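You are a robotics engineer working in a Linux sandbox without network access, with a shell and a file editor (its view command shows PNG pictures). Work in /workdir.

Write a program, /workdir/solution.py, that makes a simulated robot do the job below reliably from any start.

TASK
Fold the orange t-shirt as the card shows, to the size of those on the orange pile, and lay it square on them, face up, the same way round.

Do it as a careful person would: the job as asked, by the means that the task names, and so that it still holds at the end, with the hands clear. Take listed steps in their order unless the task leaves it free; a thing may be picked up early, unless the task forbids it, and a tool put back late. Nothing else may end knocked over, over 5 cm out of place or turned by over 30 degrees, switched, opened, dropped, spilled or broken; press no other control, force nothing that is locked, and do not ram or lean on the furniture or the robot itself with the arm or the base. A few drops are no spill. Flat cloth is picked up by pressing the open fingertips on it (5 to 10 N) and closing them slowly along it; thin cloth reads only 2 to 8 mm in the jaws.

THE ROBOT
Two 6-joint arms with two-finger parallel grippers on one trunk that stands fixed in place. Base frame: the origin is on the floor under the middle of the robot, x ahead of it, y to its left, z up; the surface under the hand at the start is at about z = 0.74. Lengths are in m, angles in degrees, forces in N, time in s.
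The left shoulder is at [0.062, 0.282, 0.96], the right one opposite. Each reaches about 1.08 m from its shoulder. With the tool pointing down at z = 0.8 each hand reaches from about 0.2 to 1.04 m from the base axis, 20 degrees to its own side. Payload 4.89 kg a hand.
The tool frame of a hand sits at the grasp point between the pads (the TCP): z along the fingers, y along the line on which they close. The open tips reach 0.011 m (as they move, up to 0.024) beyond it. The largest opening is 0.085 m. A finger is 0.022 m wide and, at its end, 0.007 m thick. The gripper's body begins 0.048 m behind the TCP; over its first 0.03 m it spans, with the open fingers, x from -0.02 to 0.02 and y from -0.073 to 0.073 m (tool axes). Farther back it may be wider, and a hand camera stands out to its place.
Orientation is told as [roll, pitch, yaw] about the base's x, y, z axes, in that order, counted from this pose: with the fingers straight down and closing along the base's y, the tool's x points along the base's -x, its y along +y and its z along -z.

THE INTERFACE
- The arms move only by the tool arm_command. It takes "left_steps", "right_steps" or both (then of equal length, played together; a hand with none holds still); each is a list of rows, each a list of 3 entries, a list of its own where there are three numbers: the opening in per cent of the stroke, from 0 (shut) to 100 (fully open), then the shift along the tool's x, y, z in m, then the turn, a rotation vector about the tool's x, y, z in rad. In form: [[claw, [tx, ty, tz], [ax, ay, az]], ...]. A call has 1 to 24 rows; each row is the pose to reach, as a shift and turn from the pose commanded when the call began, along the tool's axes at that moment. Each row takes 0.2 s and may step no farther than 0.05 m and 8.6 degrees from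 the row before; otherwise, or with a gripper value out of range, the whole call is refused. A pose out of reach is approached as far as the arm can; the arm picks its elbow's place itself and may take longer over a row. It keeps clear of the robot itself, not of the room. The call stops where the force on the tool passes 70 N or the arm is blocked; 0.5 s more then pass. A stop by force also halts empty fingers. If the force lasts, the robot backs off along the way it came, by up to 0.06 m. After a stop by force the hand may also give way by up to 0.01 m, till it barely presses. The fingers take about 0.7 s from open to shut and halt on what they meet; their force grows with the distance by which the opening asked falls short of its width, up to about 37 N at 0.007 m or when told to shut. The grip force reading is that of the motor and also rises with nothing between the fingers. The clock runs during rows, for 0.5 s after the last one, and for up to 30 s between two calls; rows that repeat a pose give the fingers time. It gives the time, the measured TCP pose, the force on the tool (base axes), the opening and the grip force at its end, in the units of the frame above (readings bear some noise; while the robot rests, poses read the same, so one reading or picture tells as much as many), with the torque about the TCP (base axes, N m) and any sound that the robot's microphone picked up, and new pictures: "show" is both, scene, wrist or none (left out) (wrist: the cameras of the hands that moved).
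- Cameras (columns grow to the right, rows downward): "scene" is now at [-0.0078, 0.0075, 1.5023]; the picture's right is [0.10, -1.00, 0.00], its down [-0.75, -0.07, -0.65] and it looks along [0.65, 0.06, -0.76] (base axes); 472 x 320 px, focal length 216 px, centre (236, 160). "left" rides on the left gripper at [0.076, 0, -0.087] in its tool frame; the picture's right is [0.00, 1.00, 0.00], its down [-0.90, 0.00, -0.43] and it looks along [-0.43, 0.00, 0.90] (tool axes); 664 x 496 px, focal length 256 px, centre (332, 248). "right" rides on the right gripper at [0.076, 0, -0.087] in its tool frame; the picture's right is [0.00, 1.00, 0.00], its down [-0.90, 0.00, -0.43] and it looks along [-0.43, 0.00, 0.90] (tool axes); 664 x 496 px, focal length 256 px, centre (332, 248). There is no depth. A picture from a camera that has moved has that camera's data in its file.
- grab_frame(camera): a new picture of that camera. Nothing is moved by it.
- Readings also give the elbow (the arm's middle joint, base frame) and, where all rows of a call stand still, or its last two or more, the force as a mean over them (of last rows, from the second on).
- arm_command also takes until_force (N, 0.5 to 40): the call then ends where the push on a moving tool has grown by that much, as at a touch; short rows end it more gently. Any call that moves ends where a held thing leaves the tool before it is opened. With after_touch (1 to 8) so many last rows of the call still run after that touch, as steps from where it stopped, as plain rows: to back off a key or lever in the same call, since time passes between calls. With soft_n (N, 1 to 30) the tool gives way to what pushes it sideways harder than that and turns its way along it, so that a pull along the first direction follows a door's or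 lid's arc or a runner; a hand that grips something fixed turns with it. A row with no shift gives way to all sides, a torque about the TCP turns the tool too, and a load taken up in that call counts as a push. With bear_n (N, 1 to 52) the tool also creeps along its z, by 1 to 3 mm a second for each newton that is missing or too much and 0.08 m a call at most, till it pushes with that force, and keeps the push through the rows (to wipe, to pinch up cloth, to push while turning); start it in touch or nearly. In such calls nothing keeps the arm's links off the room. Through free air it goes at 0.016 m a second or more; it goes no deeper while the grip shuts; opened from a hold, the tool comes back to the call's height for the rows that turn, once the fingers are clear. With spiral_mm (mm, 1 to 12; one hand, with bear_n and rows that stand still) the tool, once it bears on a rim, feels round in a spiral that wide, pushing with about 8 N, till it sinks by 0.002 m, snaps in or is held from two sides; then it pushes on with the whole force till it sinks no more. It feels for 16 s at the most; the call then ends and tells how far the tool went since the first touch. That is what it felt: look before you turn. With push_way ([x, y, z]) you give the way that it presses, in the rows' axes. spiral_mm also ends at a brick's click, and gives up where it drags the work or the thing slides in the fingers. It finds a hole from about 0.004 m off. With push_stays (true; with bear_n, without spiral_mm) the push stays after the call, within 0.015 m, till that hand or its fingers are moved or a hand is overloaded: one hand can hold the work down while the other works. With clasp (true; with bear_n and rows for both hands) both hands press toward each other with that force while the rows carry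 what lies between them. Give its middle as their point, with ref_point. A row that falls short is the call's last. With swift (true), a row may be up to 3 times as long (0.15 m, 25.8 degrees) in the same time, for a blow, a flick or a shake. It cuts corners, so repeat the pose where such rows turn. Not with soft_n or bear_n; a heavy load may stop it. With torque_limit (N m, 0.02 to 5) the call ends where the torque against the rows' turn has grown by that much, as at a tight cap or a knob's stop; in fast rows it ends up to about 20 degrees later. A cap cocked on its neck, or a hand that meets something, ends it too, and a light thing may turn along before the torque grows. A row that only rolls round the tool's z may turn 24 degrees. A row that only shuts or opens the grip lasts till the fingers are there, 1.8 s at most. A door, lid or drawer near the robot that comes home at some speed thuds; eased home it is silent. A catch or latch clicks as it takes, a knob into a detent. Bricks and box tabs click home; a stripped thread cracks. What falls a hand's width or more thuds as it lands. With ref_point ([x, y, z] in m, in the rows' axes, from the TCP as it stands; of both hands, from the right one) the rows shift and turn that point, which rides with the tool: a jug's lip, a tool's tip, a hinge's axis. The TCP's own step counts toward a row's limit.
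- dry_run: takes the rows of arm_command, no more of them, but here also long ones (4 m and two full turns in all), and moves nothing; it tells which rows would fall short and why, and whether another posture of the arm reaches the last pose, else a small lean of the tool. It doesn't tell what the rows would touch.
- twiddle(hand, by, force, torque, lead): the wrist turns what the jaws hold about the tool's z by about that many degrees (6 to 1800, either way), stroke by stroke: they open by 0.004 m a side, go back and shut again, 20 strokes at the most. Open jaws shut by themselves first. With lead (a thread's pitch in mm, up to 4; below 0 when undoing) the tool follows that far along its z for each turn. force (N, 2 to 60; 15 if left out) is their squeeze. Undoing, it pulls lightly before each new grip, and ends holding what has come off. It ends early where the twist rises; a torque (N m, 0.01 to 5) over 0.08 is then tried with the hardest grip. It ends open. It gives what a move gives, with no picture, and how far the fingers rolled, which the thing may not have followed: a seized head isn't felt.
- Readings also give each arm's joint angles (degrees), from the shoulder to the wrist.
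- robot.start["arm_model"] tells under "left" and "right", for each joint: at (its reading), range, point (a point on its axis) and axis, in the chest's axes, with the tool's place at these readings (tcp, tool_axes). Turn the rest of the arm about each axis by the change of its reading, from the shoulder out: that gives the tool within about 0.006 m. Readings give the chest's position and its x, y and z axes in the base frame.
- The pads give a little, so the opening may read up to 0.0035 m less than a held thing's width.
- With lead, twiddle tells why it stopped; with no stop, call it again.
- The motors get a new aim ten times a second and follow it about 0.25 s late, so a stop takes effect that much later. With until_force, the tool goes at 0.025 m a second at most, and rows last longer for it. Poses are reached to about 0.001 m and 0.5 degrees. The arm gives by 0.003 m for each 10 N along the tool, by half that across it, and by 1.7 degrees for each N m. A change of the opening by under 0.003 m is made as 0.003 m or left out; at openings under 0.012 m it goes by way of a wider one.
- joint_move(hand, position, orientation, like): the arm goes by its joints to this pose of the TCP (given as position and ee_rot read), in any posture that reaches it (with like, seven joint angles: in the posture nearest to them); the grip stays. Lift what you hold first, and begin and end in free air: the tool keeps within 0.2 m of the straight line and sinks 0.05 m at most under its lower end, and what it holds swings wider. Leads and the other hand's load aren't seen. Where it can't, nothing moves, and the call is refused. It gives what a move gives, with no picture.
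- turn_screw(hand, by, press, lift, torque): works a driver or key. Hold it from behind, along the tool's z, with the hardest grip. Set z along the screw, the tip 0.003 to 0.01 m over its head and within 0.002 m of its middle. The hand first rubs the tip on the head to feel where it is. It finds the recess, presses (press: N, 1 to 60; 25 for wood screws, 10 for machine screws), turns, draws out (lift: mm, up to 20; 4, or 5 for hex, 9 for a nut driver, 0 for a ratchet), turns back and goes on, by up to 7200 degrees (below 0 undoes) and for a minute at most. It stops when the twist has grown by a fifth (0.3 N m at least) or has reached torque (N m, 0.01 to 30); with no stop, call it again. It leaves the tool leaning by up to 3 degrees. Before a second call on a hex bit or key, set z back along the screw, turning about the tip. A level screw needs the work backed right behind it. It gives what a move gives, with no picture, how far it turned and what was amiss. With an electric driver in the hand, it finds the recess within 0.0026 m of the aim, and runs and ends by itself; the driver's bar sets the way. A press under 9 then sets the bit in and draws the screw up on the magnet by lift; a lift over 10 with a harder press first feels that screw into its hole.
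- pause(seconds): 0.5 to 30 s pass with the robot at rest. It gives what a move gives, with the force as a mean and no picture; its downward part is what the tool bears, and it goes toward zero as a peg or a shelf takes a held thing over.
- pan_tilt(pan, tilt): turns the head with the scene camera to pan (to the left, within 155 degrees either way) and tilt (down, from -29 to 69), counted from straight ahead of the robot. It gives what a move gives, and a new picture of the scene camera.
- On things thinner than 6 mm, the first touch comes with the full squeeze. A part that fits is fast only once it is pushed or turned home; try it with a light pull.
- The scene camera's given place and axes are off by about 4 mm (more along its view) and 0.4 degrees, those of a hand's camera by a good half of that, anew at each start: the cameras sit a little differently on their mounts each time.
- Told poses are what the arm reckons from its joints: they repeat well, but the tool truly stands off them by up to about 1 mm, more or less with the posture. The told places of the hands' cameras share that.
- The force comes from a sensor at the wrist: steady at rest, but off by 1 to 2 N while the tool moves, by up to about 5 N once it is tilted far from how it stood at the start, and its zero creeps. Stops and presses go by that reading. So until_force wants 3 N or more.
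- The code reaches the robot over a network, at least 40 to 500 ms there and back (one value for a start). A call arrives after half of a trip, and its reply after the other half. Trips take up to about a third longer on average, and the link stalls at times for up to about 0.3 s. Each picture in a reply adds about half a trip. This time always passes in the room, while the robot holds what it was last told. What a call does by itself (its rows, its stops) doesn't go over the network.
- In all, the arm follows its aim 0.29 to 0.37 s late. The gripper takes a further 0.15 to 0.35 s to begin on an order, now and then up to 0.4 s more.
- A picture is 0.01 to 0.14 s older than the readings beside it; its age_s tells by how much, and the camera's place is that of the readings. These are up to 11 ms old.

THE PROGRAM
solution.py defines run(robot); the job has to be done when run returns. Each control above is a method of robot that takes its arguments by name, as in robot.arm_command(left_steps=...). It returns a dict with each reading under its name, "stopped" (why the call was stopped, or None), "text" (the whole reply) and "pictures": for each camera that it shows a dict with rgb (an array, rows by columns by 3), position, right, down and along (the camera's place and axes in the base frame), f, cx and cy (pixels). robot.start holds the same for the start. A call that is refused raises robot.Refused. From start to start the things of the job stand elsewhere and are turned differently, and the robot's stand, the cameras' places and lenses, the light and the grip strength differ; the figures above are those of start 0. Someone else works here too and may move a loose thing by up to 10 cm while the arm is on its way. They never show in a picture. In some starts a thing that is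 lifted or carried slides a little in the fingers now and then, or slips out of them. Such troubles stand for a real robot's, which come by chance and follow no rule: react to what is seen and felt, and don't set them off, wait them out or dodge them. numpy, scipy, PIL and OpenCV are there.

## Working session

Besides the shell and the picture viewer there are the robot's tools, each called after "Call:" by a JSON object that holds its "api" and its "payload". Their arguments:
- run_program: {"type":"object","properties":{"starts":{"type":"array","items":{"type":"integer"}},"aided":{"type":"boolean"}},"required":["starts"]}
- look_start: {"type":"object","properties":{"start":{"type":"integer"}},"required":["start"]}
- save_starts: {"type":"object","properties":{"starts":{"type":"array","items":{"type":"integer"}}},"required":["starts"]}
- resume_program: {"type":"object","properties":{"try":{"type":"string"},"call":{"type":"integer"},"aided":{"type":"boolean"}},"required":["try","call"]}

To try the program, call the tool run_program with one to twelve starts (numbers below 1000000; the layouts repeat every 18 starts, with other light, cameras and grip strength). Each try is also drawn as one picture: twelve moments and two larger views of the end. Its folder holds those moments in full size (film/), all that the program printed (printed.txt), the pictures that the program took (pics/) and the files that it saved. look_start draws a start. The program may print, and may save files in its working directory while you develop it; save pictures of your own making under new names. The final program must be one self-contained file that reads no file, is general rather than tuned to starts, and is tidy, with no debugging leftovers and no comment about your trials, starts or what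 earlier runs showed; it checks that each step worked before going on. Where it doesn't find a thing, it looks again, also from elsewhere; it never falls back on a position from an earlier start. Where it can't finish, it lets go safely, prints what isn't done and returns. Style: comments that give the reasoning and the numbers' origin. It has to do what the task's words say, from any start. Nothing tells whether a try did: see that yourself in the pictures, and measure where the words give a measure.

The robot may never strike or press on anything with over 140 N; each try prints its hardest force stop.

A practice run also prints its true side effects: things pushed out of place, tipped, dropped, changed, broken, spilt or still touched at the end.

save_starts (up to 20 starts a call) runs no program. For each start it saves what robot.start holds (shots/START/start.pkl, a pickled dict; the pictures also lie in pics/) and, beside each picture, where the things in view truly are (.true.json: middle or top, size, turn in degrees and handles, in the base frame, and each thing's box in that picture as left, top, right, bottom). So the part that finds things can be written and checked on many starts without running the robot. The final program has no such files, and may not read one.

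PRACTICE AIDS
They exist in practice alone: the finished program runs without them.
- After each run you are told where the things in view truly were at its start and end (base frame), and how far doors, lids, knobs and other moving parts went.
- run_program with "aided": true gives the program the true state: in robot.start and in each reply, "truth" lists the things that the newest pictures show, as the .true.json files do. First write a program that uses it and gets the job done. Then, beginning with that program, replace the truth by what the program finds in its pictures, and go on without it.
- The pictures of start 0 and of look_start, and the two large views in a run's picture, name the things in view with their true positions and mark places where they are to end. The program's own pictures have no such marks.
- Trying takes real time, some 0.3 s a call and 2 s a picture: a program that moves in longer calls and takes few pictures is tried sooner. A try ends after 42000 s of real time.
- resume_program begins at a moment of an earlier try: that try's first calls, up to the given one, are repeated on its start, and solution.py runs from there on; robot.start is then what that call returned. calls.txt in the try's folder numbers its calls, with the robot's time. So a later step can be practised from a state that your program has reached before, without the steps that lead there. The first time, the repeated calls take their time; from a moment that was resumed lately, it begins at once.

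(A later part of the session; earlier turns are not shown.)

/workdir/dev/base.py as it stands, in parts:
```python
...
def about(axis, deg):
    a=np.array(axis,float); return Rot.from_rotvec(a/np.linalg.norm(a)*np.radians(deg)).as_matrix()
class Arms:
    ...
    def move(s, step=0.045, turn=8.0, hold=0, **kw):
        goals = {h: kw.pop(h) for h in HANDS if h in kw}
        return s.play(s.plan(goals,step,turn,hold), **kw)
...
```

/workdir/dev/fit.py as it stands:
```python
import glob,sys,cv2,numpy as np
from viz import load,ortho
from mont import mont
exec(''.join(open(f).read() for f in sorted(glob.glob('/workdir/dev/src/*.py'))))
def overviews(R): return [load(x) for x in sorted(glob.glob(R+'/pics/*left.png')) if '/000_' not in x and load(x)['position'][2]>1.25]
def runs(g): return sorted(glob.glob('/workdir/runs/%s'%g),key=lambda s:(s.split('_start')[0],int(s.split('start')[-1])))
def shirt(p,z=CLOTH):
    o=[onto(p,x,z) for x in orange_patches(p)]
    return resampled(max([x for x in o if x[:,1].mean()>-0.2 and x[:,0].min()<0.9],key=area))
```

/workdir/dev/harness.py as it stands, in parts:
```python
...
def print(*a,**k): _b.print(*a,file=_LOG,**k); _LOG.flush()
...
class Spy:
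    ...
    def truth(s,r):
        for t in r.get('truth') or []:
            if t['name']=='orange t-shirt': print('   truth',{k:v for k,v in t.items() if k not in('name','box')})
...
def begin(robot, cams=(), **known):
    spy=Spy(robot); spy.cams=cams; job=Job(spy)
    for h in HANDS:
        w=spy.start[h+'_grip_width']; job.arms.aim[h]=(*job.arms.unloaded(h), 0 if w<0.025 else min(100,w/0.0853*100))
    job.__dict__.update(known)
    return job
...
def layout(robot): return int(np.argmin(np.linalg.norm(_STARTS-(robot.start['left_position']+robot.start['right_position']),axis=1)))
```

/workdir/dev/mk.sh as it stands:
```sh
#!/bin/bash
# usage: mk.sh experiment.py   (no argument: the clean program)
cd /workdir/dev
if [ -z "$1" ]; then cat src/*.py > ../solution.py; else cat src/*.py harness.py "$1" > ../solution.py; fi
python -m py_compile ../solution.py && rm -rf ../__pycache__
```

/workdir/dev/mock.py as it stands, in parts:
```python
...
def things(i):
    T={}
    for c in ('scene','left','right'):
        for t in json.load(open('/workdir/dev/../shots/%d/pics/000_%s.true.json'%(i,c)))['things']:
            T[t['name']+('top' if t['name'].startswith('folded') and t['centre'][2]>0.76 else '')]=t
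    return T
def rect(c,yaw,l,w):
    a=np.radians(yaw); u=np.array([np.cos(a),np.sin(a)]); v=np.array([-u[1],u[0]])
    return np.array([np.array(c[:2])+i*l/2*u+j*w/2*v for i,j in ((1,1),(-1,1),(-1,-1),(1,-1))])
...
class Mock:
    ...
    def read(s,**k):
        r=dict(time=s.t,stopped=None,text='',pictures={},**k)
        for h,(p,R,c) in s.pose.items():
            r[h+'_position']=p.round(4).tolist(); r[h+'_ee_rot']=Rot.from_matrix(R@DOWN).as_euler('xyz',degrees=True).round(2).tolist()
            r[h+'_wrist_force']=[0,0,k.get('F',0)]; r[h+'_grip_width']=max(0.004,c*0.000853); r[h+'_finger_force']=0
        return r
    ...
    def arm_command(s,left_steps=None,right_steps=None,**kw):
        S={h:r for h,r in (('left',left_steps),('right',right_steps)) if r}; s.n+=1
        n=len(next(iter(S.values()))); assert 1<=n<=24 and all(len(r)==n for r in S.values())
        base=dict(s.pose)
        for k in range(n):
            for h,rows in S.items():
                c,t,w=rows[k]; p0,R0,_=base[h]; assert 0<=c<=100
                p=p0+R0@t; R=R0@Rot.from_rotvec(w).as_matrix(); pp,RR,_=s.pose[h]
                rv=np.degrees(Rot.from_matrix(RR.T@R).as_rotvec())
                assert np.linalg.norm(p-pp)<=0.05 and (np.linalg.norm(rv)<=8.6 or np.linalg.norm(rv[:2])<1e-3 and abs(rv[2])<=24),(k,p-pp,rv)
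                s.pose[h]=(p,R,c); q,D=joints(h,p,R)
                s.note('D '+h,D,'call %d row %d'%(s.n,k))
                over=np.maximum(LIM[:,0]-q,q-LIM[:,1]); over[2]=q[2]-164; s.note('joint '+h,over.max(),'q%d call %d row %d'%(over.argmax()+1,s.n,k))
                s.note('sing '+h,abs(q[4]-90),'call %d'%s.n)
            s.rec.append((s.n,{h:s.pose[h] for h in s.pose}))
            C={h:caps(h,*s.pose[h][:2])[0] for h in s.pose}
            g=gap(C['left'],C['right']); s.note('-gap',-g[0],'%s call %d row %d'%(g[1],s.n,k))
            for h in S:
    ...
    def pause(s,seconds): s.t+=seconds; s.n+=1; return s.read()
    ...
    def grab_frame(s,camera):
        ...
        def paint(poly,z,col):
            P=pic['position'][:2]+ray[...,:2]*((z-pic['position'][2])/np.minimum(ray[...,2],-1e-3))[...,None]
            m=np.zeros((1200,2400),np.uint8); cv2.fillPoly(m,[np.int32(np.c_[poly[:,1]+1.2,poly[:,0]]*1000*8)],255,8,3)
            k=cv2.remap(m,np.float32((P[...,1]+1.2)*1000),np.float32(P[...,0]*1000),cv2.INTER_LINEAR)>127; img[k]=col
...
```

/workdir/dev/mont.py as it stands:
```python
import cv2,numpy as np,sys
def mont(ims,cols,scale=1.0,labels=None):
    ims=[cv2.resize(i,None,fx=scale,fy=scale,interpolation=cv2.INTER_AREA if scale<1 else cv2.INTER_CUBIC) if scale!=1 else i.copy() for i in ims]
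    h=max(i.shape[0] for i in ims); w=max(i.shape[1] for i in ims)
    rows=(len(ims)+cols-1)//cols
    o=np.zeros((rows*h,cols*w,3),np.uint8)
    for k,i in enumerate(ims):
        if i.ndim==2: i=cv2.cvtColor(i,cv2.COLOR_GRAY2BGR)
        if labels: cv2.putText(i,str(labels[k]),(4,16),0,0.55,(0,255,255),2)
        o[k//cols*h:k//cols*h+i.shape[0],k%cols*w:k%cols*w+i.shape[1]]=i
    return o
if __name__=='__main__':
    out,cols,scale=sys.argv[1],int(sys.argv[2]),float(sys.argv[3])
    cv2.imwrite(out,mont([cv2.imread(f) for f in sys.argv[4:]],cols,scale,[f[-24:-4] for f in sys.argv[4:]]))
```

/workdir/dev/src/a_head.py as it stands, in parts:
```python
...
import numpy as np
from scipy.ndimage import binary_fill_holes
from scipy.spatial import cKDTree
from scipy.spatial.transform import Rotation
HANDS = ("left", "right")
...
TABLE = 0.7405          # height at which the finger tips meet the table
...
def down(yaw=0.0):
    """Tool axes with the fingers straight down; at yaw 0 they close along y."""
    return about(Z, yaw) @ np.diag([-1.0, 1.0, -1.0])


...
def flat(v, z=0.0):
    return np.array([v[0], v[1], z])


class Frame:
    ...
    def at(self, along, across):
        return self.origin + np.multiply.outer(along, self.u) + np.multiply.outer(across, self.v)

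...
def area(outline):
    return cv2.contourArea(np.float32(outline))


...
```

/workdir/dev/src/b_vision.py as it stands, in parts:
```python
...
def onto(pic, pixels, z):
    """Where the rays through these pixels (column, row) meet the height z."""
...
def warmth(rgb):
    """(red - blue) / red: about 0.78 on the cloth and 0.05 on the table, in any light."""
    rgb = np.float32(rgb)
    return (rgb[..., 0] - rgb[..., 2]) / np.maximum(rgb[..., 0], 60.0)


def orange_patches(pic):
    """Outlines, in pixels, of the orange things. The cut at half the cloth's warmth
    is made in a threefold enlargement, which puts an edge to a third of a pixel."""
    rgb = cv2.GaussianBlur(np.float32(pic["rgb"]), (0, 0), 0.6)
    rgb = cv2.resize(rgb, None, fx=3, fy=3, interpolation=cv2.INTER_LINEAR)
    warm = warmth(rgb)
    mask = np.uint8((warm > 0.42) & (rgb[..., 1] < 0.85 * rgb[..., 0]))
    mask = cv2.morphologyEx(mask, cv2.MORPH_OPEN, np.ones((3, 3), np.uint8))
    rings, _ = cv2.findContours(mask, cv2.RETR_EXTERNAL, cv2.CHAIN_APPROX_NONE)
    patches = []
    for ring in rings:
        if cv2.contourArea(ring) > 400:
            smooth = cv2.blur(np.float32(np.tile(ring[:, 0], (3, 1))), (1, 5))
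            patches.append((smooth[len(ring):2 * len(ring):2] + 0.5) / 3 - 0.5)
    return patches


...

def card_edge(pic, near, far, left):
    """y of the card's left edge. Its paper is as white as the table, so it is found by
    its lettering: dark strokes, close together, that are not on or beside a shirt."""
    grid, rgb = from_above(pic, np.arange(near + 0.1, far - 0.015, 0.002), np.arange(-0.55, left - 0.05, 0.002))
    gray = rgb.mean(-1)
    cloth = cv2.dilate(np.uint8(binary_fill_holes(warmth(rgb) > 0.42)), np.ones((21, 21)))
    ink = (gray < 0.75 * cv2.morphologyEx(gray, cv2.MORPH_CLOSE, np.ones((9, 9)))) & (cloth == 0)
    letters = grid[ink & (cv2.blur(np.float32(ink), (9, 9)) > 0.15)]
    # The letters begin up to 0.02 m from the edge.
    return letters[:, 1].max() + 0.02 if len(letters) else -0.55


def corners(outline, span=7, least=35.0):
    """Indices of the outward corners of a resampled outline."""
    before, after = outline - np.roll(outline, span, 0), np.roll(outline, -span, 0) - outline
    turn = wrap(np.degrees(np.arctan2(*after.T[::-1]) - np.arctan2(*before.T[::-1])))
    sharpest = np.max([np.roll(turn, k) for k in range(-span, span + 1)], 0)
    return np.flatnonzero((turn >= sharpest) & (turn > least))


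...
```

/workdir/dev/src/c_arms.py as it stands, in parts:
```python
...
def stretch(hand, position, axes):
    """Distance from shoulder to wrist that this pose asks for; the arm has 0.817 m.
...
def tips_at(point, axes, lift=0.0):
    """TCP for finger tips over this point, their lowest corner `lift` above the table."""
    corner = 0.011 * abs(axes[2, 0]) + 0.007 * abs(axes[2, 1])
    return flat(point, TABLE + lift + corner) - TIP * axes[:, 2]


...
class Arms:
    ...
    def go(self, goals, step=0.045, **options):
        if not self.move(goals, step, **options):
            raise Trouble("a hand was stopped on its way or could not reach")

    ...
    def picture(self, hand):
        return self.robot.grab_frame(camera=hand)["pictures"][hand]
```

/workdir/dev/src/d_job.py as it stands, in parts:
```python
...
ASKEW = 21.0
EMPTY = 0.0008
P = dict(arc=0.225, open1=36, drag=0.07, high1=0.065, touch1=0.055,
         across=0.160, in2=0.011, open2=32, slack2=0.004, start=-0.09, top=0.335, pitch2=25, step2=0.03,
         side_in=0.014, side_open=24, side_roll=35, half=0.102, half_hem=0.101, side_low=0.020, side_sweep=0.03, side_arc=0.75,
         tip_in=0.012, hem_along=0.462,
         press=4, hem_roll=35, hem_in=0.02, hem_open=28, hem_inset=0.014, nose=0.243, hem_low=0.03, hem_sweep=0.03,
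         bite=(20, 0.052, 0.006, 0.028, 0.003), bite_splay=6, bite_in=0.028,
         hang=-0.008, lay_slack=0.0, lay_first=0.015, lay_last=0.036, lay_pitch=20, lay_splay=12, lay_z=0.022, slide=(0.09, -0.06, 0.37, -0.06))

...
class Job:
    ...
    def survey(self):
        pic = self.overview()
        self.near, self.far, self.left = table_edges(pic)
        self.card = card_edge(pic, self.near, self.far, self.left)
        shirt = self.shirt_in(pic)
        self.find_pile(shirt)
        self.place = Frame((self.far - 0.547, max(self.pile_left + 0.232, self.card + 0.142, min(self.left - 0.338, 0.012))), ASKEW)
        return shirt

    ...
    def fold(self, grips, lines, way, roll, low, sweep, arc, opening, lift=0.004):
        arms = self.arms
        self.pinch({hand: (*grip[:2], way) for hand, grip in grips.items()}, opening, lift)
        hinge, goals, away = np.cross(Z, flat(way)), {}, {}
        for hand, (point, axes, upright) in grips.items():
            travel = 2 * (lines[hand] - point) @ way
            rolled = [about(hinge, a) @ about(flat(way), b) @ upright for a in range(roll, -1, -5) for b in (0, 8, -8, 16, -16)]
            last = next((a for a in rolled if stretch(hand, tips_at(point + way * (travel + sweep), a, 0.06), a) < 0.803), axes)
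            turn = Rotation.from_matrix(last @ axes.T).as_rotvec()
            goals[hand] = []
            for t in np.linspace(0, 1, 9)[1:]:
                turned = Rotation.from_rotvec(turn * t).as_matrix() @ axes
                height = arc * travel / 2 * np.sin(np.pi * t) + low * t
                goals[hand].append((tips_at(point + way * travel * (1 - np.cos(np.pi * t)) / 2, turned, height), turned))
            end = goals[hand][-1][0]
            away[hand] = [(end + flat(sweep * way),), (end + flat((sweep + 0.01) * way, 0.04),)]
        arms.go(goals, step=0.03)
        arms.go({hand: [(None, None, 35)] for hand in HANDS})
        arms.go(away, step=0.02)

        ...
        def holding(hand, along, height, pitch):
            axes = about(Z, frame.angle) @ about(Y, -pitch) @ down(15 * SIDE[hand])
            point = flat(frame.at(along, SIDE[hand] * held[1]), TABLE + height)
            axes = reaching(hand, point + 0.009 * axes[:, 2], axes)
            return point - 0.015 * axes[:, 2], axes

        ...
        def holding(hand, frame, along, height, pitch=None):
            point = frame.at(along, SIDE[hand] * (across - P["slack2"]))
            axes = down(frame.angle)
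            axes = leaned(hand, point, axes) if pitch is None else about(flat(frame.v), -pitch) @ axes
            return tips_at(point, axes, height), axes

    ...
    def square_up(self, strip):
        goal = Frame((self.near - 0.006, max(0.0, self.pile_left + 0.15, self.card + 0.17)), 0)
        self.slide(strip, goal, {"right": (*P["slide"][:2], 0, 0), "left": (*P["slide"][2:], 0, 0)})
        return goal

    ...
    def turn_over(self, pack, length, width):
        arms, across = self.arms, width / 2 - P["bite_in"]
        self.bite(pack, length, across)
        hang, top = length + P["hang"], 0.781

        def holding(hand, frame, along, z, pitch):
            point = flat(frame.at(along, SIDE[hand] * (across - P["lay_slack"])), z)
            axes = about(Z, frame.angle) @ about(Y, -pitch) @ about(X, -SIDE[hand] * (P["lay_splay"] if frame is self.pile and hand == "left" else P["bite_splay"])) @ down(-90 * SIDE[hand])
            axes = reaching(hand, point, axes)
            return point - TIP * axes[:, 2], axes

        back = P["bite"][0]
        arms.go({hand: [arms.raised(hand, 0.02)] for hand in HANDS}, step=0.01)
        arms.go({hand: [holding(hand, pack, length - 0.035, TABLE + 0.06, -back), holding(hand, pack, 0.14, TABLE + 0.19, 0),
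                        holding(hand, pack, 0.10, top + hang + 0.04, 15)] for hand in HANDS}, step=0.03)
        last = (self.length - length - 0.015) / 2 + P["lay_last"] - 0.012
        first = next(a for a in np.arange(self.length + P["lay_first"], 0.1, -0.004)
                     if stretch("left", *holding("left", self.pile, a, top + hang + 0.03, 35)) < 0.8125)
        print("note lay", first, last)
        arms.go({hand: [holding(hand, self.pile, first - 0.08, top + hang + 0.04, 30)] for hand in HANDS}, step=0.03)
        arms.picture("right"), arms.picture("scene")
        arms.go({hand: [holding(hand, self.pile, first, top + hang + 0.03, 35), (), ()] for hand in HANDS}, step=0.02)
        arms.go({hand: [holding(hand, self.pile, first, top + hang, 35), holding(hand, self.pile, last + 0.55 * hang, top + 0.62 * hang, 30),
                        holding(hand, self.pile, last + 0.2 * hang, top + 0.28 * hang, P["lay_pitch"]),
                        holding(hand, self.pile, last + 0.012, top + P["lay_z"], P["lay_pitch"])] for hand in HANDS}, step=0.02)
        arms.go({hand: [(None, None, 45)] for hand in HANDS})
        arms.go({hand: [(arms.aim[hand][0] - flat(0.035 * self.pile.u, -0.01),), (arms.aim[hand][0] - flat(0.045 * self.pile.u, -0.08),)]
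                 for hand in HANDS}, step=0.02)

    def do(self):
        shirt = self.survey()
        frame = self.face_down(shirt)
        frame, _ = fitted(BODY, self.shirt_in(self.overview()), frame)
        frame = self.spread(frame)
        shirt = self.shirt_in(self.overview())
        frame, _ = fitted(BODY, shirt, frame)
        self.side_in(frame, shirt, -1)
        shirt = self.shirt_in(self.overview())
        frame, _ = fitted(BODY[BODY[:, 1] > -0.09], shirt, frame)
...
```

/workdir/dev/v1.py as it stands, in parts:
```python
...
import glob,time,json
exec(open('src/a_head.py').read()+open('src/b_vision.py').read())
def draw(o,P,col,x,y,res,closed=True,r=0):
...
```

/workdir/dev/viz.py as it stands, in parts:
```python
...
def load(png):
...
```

View /workdir/dev/out/a.png

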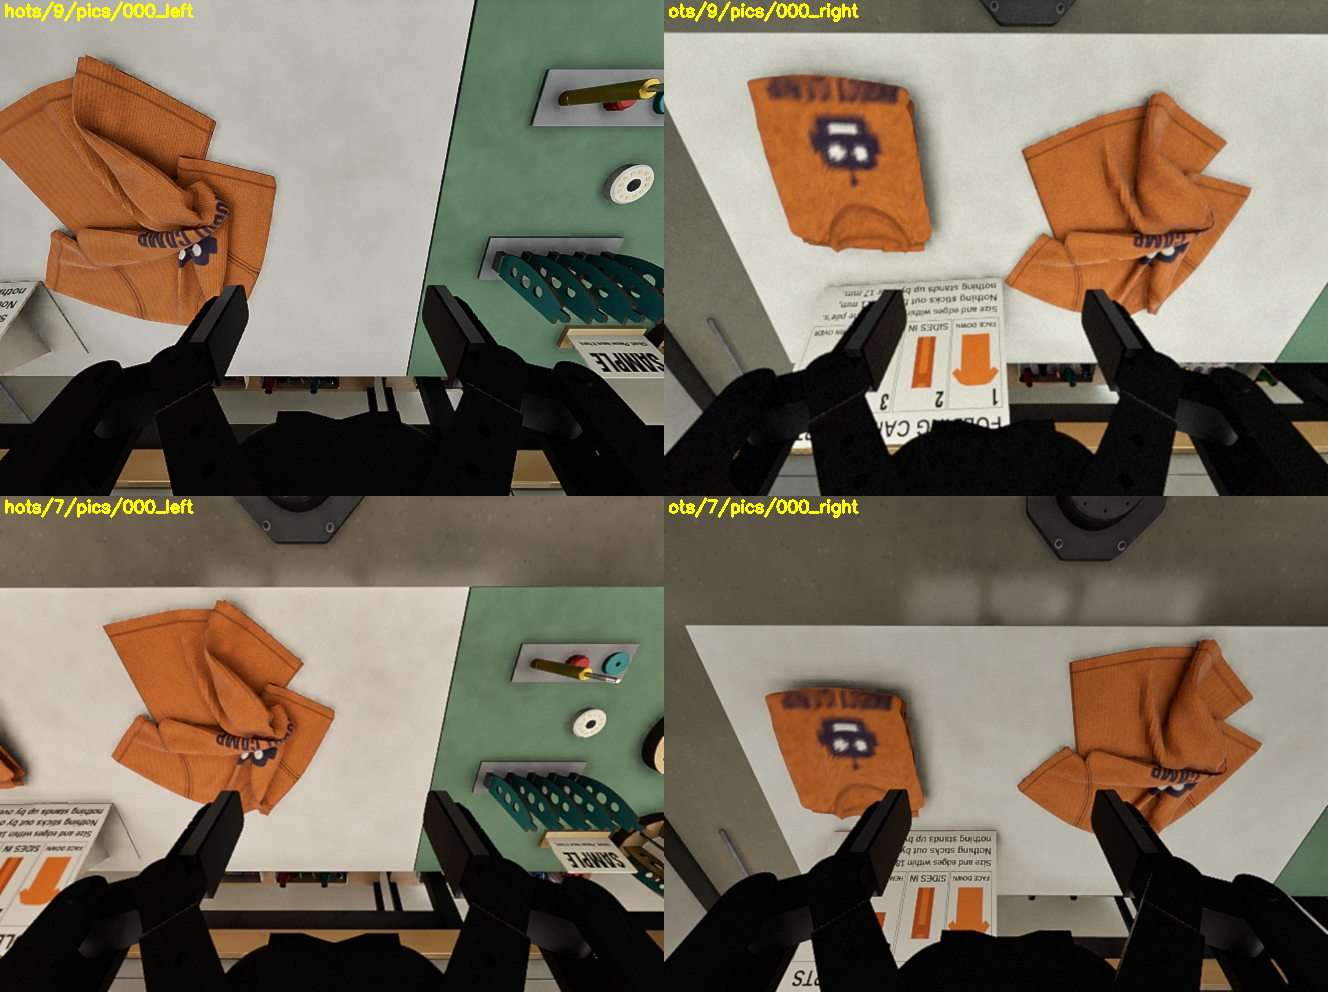

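```bash
cd /workdir/dev; cat > t5.py <<'E'
from fit import *
from mock import things
for n in range(18):
    c=things(n).get('folding card'); tr=c and round(c['centre'][1]+0.16,3)
    out=[]
    for cam in ('left','right','scene'):
        p=load('../shots/%d/pics/000_%s.png'%(n,cam))
        for o in orange_patches(p):
            o=onto(o if 0 else p,o,0.845)
            if 0.0004<area(o)<0.008 and 0.7<o[:,0].mean()<0.98: out.append('%s(%.2f,%.3f,%.4f)'%(cam[0],o[:,0].mean(),o[:,1].max(),area(o)))
    print(n,tr,*out)
E
python t5.py
```

```text
0 -0.179 l(0.89,0.379,0.0021) l(0.89,0.278,0.0026) l(0.90,-0.171,0.0060) l(0.78,0.739,0.0009) l(0.80,0.838,0.0021) r(0.91,-0.451,0.0016) r(0.86,-0.272,0.0020) s(0.90,0.016,0.0025) s(0.91,-0.201,0.0044)
1 -0.323 l(0.94,0.076,0.0005) l(0.91,0.231,0.0025) l(0.93,0.048,0.0012) l(0.90,0.533,0.0005) l(0.91,0.600,0.0007) l(0.87,-0.326,0.0020) l(0.81,0.658,0.0010) r(0.91,-0.598,0.0014) r(0.89,-0.430,0.0029) r(0.89,-0.332,0.0049) s(0.80,0.837,0.0022) s(0.82,0.765,0.0027) s(0.88,-0.345,0.0052) s(0.88,-0.429,0.0028)
2 -0.338 l(0.92,0.823,0.0005) l(0.93,0.197,0.0028) l(0.92,0.306,0.0038) l(0.91,0.361,0.0016) l(0.90,0.683,0.0014) l(0.79,0.624,0.0006) l(0.81,0.793,0.0074) r(0.86,-0.227,0.0005) r(0.87,-0.440,0.0043) r(0.87,-0.347,0.0072) s(0.78,0.816,0.0070) s(0.84,-0.354,0.0041)
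3 -0.307 l(0.79,0.686,0.0007) r(0.93,-0.104,0.0028) r(0.88,-0.582,0.0016) r(0.87,-0.503,0.0015) r(0.85,-0.326,0.0045) s(0.79,0.854,0.0047) s(0.86,-0.416,0.0032) s(0.86,-0.333,0.0058) s(0.90,-0.036,0.0030) s(0.89,0.235,0.0032)
4 -0.245 l(0.92,0.412,0.0008) l(0.91,0.679,0.0014) l(0.92,0.379,0.0032) l(0.94,0.288,0.0017) l(0.82,0.726,0.0013) r(0.95,-0.445,0.0021) r(0.92,-0.252,0.0074) r(0.92,-0.351,0.0045) s(0.88,0.229,0.0025) s(0.87,-0.352,0.0017) s(0.89,-0.270,0.0040)
5 -0.299 l(0.94,0.287,0.0004) l(0.93,0.231,0.0007) l(0.92,0.411,0.0004) l(0.92,0.382,0.0030) l(0.91,0.696,0.0007) l(0.81,0.772,0.0025) r(0.92,-0.582,0.0015) r(0.87,-0.401,0.0039) r(0.83,-0.322,0.0030) s(0.78,0.755,0.0023) s(0.88,0.223,0.0020) s(0.86,-0.323,0.0036)
6 -0.235 l(0.84,-0.232,0.0034) l(0.80,0.831,0.0057) r(0.90,-0.429,0.0024) r(0.87,-0.341,0.0041) r(0.87,-0.239,0.0069) s(0.78,0.833,0.0022) s(0.80,0.770,0.0017) s(0.84,-0.256,0.0053)
7 None l(0.88,0.196,0.0015) l(0.89,0.092,0.0008) l(0.89,0.011,0.0012) l(0.87,-0.401,0.0018) l(0.89,-0.322,0.0065) l(0.81,0.696,0.0040) r(0.91,-0.519,0.0006) r(0.90,-0.333,0.0064) r(0.90,-0.424,0.0045) s(0.93,0.870,0.0059) s(0.88,0.177,0.0016) s(0.89,-0.341,0.0056)
8 -0.286 l(0.91,0.883,0.0004) l(0.89,0.139,0.0012) l(0.88,0.324,0.0016) l(0.87,0.383,0.0007) l(0.86,-0.295,0.0040) r(0.92,-0.242,0.0009) r(0.87,-0.486,0.0009) r(0.88,-0.562,0.0019) r(0.86,-0.293,0.0053) r(0.86,-0.388,0.0029) s(0.89,0.227,0.0035) s(0.86,-0.390,0.0037) s(0.86,-0.309,0.0059)
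9 -0.093 l(0.87,0.412,0.0011) l(0.87,0.268,0.0005) r(0.89,-0.076,0.0005) r(0.87,-0.201,0.0032) r(0.86,-0.107,0.0054) s(0.88,-0.203,0.0022) s(0.88,-0.119,0.0050)
10 -0.302 l(0.85,-0.313,0.0009) r(0.88,-0.403,0.0028) r(0.88,-0.324,0.0042) s(0.78,0.767,0.0056)
11 -0.276 l(0.90,0.274,0.0020) l(0.91,0.173,0.0037) l(0.89,0.635,0.0016) l(0.89,-0.279,0.0037) l(0.81,0.698,0.0006) l(0.79,0.642,0.0010) r(0.88,-0.169,0.0005) r(0.90,-0.378,0.0043) r(0.89,-0.291,0.0043) s(0.90,-0.029,0.0023) s(0.92,-0.314,0.0022)
12 -0.241 l(0.94,0.353,0.0041) l(0.95,0.258,0.0028) l(0.93,0.693,0.0017) r(0.91,-0.143,0.0004) r(0.90,-0.165,0.0011) r(0.87,-0.344,0.0035) r(0.87,-0.252,0.0059) s(0.86,-0.342,0.0031) s(0.85,-0.261,0.0041)
13 None l(0.94,0.670,0.0005) l(0.92,0.611,0.0005) l(0.93,0.691,0.0012) l(0.94,0.303,0.0048) l(0.96,0.191,0.0032) l(0.85,-0.304,0.0005) l(0.84,0.783,0.0010) r(0.93,-0.507,0.0014) r(0.90,-0.141,0.0019) r(0.90,-0.414,0.0035) r(0.90,-0.324,0.0060) s(0.89,0.229,0.0019) s(0.87,-0.409,0.0019) s(0.89,0.009,0.0020) s(0.88,-0.327,0.0044)
14 -0.304 l(0.90,0.220,0.0018) l(0.90,0.070,0.0009) r(0.96,0.159,0.0008) r(0.89,-0.493,0.0017) r(0.86,-0.411,0.0030) r(0.86,-0.306,0.0051) s(0.88,0.210,0.0021) s(0.90,-0.500,0.0017) s(0.87,-0.401,0.0033) s(0.86,-0.321,0.0056) s(0.90,-0.578,0.0017)
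15 -0.26 l(0.91,0.631,0.0007) l(0.92,0.696,0.0016) l(0.93,0.348,0.0044) l(0.94,0.245,0.0028) l(0.80,0.654,0.0005) l(0.82,0.778,0.0026) r(0.88,-0.540,0.0005) r(0.87,-0.364,0.0036) r(0.87,-0.265,0.0060) s(0.87,-0.374,0.0032) s(0.87,-0.291,0.0054)
16 -0.243 l(0.90,0.053,0.0007) l(0.88,0.076,0.0004) l(0.88,0.267,0.0014) l(0.89,0.160,0.0008) l(0.89,-0.331,0.0036) l(0.84,-0.251,0.0010) l(0.80,0.772,0.0033) r(0.92,-0.510,0.0010) r(0.92,-0.429,0.0020) r(0.89,-0.346,0.0033) r(0.88,-0.239,0.0057) s(0.89,-0.268,0.0050) s(0.89,-0.351,0.0027)
17 -0.126 l(0.85,0.339,0.0006) l(0.81,0.865,0.0020) l(0.76,0.809,0.0004) r(0.91,-0.322,0.0018) r(0.85,-0.233,0.0018) r(0.85,-0.151,0.0037)
```

```bash
cd /workdir/dev; cat > t5.py <<'E'
from fit import *
from mock import things
good=[];bad=[]
for n in range(18):
    c=things(n).get('folding card'); tr=c['centre'][1]+0.16 if c else -0.31
    for cam in ('left','right','scene'):
        p=load('../shots/%d/pics/000_%s.png'%(n,cam))
        for q in orange_patches(p):
            o=onto(p,q,0.845)
            if 0.0004<area(o)<0.008 and 0.7<o[:,0].mean()<0.98 and o[:,1].max()<0.3:
                m=cv2.fillPoly(np.zeros(p['rgb'].shape[:2],'u1'),[np.int32(q)],1)
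                col=np.median(p['rgb'][m>0],0)
                (good if o[:,1].max()<tr+0.012 else bad).append((round(float(warmth(col)),2),round(col[1]/col[0],2),int(col[0])))
print(np.percentile(good,[0,5,50,95,100],axis=0)); print(np.percentile(bad,[0,5,50,95,100],axis=0)); print(sorted(good)[:8]); print(sorted(bad)[-12:])
E
python t5.py
```

```text
[[  0.69   0.4   58.  ]
 [  0.71   0.42 151.  ]
 [  0.81   0.51 182.  ]
 [  0.88   0.61 211.6 ]
 [  0.9    0.64 223.  ]]
[[4.4000e-01 9.0000e-02 3.3000e+01]
 [4.6150e-01 2.3500e-01 4.5000e+01]
 [5.2500e-01 7.3500e-01 8.5500e+01]
 [6.2850e-01 7.8000e-01 1.2095e+02]
 [6.7000e-01 7.9000e-01 1.4200e+02]]
[(0.69, np.float64(0.61), 166), (0.69, np.float64(0.61), 194), (0.69, np.float64(0.64), 169), (0.71, np.float64(0.47), 58), (0.71, np.float64(0.55), 192), (0.71, np.float64(0.58), 151), (0.71, np.float64(0.61), 189), (0.72, np.float64(0.57), 181)]
[(0.58, np.float64(0.33), 45), (0.58, np.float64(0.73), 105), (0.58, np.float64(0.74), 84), (0.58, np.float64(0.74), 88), (0.59, np.float64(0.74), 85), (0.6, np.float64(0.68), 50), (0.6, np.float64(0.69), 52), (0.62, np.float64(0.32), 47), (0.62, np.float64(0.71), 90), (0.63, np.float64(0.7), 56), (0.67, np.float64(0.22), 49), (0.67, np.float64(0.71), 72)]
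```

```bash
cd /workdir/dev; cp src/d_job.py d_job_024.py; python - <<'E'
import re
s=open('src/b_vision.py').read()
a=s.index('def card_edge'); b=s.index('def corners')
s=s[:a]+'''def card_edge(pics, far):
    """y of the card's left edge. Its paper is as white as the table, so it is found by
    its small orange drawings, which stand 0.1 m high and end within 0.02 m of the edge."""
    drawings = [onto(pic, patch, TABLE + 0.105) for pic in pics for patch in orange_patches(pic)]
    return max((d[:, 1].max() + 0.02 for d in drawings
                if 0.0008 < area(d) < 0.009 and far - 0.22 < d[:, 0].mean() < far and d[:, 1].max() < 0),
               default=-np.inf)


'''+s[b:]
s=s.replace('''        if cv2.contourArea(ring) > 400:
            smooth''','''        if cv2.contourArea(ring) < 400:
            continue
        within = cv2.drawContours(np.zeros_like(mask), [ring], 0, 1, -1) & mask
        colour = np.median(rgb[within > 0], 0)
        # Wood passes the cut too, but as a whole it is paler or darker than the cloth.
        if warmth(colour) > 0.62 and colour[0] - colour[2] > 70:
            smooth''')
open('src/b_vision.py','w').write(s)
s=open('src/a_head.py').read().replace('from scipy.ndimage import binary_fill_holes\n','')
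open('src/a_head.py','w').write(s)
s=open('src/d_job.py').read()
s=s.replace("self.card = card_edge(pic, self.near, self.far, self.left)","self.card = card_edge([pic, self.arms.picture('right')], self.far)\n        print('note card', self.card, self.near, self.far, self.left)")
s=s.replace("half=0.102, half_hem=0.101","half=0.107, half_hem=0.105").replace("nose=0.243","nose=0.253")
s=s.replace("EMPTY = 0.0008","EMPTY = 0.0012")
s=s.replace('''        arms.go(goals, step=0.03)
        arms.go({hand: [(None, None, 35)]''','''        if not arms.move(goals, step=0.03):
            print("note fold stopped")
            arms.go({hand: goal[-1:] for hand, goal in goals.items()}, step=0.03)
        arms.go({hand: [(None, None, 35)]''')
old=s[s.index("        first = next(a for a in"):s.index("        arms.go({hand: [(None, None, 45)]")]
new='''        first = next(a for a in np.arange(self.length + P["lay_first"], 0.1, -0.004)
                     if stretch("left", *holding("left", self.pile, a, top + hang + 0.02, 35)) < P["limit"])
        print("note lay", first, last)
        arms.go({hand: [holding(hand, self.pile, first - 0.08, top + hang + 0.04, 30)] for hand in HANDS}, step=0.03)
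        arms.picture("right"), arms.picture("scene")
        rest = {hand: [holding(hand, self.pile, last + 0.55 * hang, top + 0.62 * hang, 30),
                       holding(hand, self.pile, last + 0.2 * hang, top + 0.28 * hang, P["lay_pitch"]),
                       holding(hand, self.pile, last + 0.012, top + P["lay_z"], P["lay_pitch"])] for hand in HANDS}
        if first > self.length:
            arms.go({hand: [holding(hand, self.pile, first, top + hang + 0.03, 35), (), ()] for hand in HANDS}, step=0.02)
            arms.go({hand: [holding(hand, self.pile, first, top + hang, 35), *rest[hand]] for hand in HANDS}, step=0.02)
        else:
            run_up, clear, dip = P["swing"]
            ends = {hand: holding(hand, self.pile, first, top + hang + clear, 35) for hand in HANDS}
            back = flat(self.pile.u) * run_up
            arms.go({hand: [(p - back, a)] for hand, (p, a) in ends.items()}, step=0.02)
            arms.go({hand: [(), (), (), (), ()] and [(p - back, a)] for hand, (p, a) in ends.items()}, step=0.02)
            arms.robot.pause(seconds=1.5)
            arms.go({hand: [(p - back / 2,), (p,), (p - (clear + dip) * Z,)] for hand, (p, a) in ends.items()}, step=0.14, swift=True)
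            arms.picture("right"), arms.picture("scene")
            arms.go(rest, step=0.02)
'''
s=s.replace(old,new).replace("hang=-0.008,","limit=0.8125, swing=(0.10, 0.025, 0.02), hang=-0.008,")
s=s.replace('''            arms.go({hand: [(), (), (), (), ()] and [(p - back, a)] for hand, (p, a) in ends.items()}, step=0.02)\n''','')
open('src/d_job.py','w').write(s)
E
cat > t5.py <<'E'
from fit import *
from mock import things
for n in range(18):
    c=things(n).get('folding card'); tr=c['centre'][1]+0.16 if c else None
    print(n,tr,[round(card_edge([load('../shots/%d/pics/000_%s.png'%(n,cam))],0.993),3) for cam in ('left','right','scene')])
E
python t5.py; sed -n 60,110p mock.py
```

```text
0 -0.17900000000000002 [np.float64(-0.15), np.float64(-0.252), np.float64(-0.18)]
1 -0.32299999999999995 [np.float64(-0.306), np.float64(-0.312), np.float64(-0.324)]
2 -0.33799999999999997 [-inf, np.float64(-0.327), np.float64(-0.334)]
3 -0.30700000000000005 [-inf, np.float64(-0.306), np.float64(-0.313)]
4 -0.24500000000000002 [-inf, np.float64(-0.232), np.float64(-0.25)]
5 -0.29900000000000004 [-inf, np.float64(-0.302), np.float64(-0.303)]
6 -0.23500000000000001 [np.float64(-0.211), np.float64(-0.219), np.float64(-0.236)]
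7 None [np.float64(-0.301), np.float64(-0.313), np.float64(-0.321)]
8 -0.28600000000000003 [np.float64(-0.274), np.float64(-0.273), np.float64(-0.288)]
9 -0.093 [-inf, np.float64(-0.087), np.float64(-0.098)]
10 -0.30200000000000005 [np.float64(-0.292), np.float64(-0.304), -inf]
11 -0.276 [np.float64(-0.258), np.float64(-0.271), -inf]
12 -0.24100000000000002 [-inf, np.float64(-0.232), np.float64(-0.241)]
13 None [-inf, np.float64(-0.304), np.float64(-0.307)]
14 -0.30400000000000005 [-inf, np.float64(-0.286), np.float64(-0.301)]
15 -0.26 [-inf, np.float64(-0.245), np.float64(-0.271)]
16 -0.24300000000000002 [np.float64(-0.23), np.float64(-0.219), np.float64(-0.248)]
17 -0.12599999999999997 [-inf, np.float64(-0.131), -inf]
                    P=a+(b-a)*np.linspace(0,1,12)[:,None]
                    s.note('-card',r-s.ctree.query(P)[0].min(),'%s %s call %d row %d'%(h,name,s.n,k))
                    s.note('-lantern',r-np.hypot(np.maximum(s.edge+0.085-P[:,1],0),np.maximum(P[:,2]-0.885,0))[P[:,0]>0.42].min(initial=9),'%s %s call %d row %d'%(h,name,s.n,k))
                    s.note('-wall',P[:,0].max()+r-1.01,'%s %s call %d row %d'%(h,name,s.n,k))
                    if name=='fing': continue
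                    d=np.hypot(np.maximum(0.43-P[:,0],0),np.maximum(P[:,2]-0.74,0)).min()-r
                    s.note('-table',-d,'%s %s call %d row %d'%(h,name,s.n,k))
        if 'bear_n' in kw:
            for h in S:
                p,R,c=s.pose[h]; s.pose[h]=(p+0.001*R[:,2],R,c)
        s.t+=0.2*n+0.5
        if s.hook: s.hook(s)
        return s.read(F=kw.get('bear_n',0))
    def pause(s,seconds): s.t+=seconds; s.n+=1; return s.read()
    def dry_run(s,**k): s.n+=1; return dict(text='every row is in reach')
    def grab_frame(s,camera):
        s.n+=1
        if camera=="scene": return dict(pictures={"scene":dict(position=(0,0,0))})
        p,R,c=s.pose[camera]
        pic=dict(position=p+R@(0.076,0,-0.087),right=R[:,1],down=R@(-0.903,0,-0.43),along=R@(-0.43,0,0.903),f=256.,cx=332.,cy=248.)
        u,v=np.meshgrid(np.arange(664)+.5,np.arange(496)+.5)
        ray=pic['along']+((u-332)/256)[...,None]*pic['right']+((v-248)/256)[...,None]*pic['down']
        img=np.zeros((496,664,3),np.uint8)+np.uint8((95,88,80))
        def paint(poly,z,col):
            P=pic['position'][:2]+ray[...,:2]*((z-pic['position'][2])/np.minimum(ray[...,2],-1e-3))[...,None]
            m=np.zeros((1200,2400),np.uint8); cv2.fillPoly(m,[np.int32(np.c_[poly[:,1]+1.2,poly[:,0]]*1000*8)],255,8,3)
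            k=cv2.remap(m,np.float32((P[...,1]+1.2)*1000),np.float32(P[...,0]*1000),cv2.INTER_LINEAR)>127; img[k]=col
        paint(rect((0.711,s.edge+0.4),0,0.562,0.8),0.74,(95,135,105)); paint(rect((0.711,s.edge-0.52),0,0.562,1.04),0.74,(215,208,200))
        paint(s.pile,0.778,(200,105,45)); paint(s.shirt,s.shirt_z,(200,105,45))
        for t in np.arange(-0.14,0.15,0.012): paint(rect(np.r_[s.card['centre'][:2],0]-0.06*s.cu+t*s.cv,0,0.02,0.005),0.74,(40,40,40))
        pic['rgb']=img
        return dict(pictures={camera:pic},text='')
    def report(s,tag=''):
        print(tag,' | '.join('%s %s %s'%(k,*v) for k,v in sorted(s.worst.items()) if not(k.startswith('sing') and v[0]<55 or k.startswith('joint') and v[0]<-4 or k.startswith('D') and v[0]<0.81 or k=='-gap' and v[0]<-0.06 or k in('-table','-card','-lantern','-wall') and v[0]<-0.015))); s.worst={}
```

```bash
cd /workdir/dev; python - <<'E'
s=open('mock.py').read()
s=s.replace("""        for t in np.arange(-0.14,0.15,0.012): paint(rect(np.r_[s.card['centre'][:2],0]-0.06*s.cu+t*s.cv,0,0.02,0.005),0.74,(40,40,40))
""","""        paint(rect(np.r_[s.card['centre'][:2],0]+0.11*s.cv,0,0.06,0.06),0.845,(200,105,45))
""")
s=s.replace("assert np.linalg.norm(p-pp)<=0.05 and","assert np.linalg.norm(p-pp)<=(0.15 if kw.get('swift') else 0.05) and")
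open('mock.py','w').write(s)
E
cat > e5.py <<'E'
V={0:{},
7:dict(bite_in=0.02,swing=(0.10,0.025,0.02)),
1:dict(bite_in=0.024,swing=(0.07,0.025,0.02)),
2:dict(nose=0.250),
3:dict(lay_pitch=35),
4:dict(lay_pitch=45,lay_z=0.018),
5:dict(hem_sweep=0.02),
6:dict(half=0.109,half_hem=0.107),
8:dict(hang=-0.002,lay_first=0.025),
9:{},
10:dict(lay_last=0.028),
11:dict(lay_z=0.016)}
def stereo(job):
    a=job.arms; c=job.pile.at(0.11,0)
    for dy in (-0.07,0,0.07):
        a.go({'right':[(np.array([c[0]+0.0,c[1]+dy,0.99]),about(Y,-8)@down(),100),()]})
        r=a.robot.r.grab_frame(camera='right'); a.robot.n+=1
    a.robot.truth(r)
def run(robot):
    P.update(V.get(layout(robot),{}))
    job=begin(robot)
    try:
        job.do(); stereo(job); a=job.arms
        for al,ac,yaw in ((0.018,-0.06,0),(0.018,0.06,0),(0.1,0.088,90),(0.1,-0.088,90)):
            p=job.pile.at(al,ac); ax=down(job.pile.angle+yaw)
            a.go({'right':[(tips_at(p,ax,0.10),ax,55),(tips_at(p,ax,0.078),)]})
            a.move({'right':[(tips_at(p,ax,0.052),)]},until_force=5)
            a.go({'right':[(tips_at(p,ax,0.10),)]})
        stereo(job)
    except Exception as e:
        import traceback; print(traceback.format_exc()); _b.print('ERR',repr(e))
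E
cp e5.py e5_025.py; python m2.py e5.py 7 9 1 0 2>&1 | cut -c1-220; cat log.txt | grep note; ./mk.sh e5.py
```

```text
  7 turn_over D left 0.813 call 75 row 1
  9 face_down -card -0.015 right jaw call 8 row 0
  9 spread -card -0.003 right w1 call 23 row 0
  9 side_in -gap -0.06 upper-w2 call 34 row 4
  9 hem_to_top -card -0.013 right w3 call 54 row 3 | D right 0.81 call 54 row 5
  1 turn_over D left 0.81 call 75 row 1
note card -0.3185558294254052 0.4290000000000001 0.9910000000000007 0.29500000000000054
note lay 0.20683748864025964 0.018030895982124217
note card -0.0921398844637246 0.4290000000000001 0.9910000000000007 0.4950000000000007
note lay 0.26042014586201967 0.01890197777772423
note card -0.32150876045029103 0.4290000000000001 0.9910000000000007 0.3450000000000006
note lay 0.24352528878631552 0.018454960092291108
note card -0.17920659464816643 0.4290000000000001 0.9910000000000007 0.4950000000000007
note lay 0.25959748606679167 0.01844332339150442
```

```bash
cd /workdir/dev; sed -i 's/self.card + 0.142/self.card + 0.167/; s/self.card + 0.17)/self.card + 0.18)/' src/d_job.py; python m2.py e5.py 9 17 0 2>&1 | cut -c1-220; ./mk.sh e5.py
```

```text
  9 face_down -card -0.015 right jaw call 8 row 0
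  9 spread -card -0.0 right w1 call 22 row 21
  9 side_in -gap -0.055 upper-w2 call 34 row 4
  17 spread -card -0.006 right w1 call 23 row 0
```

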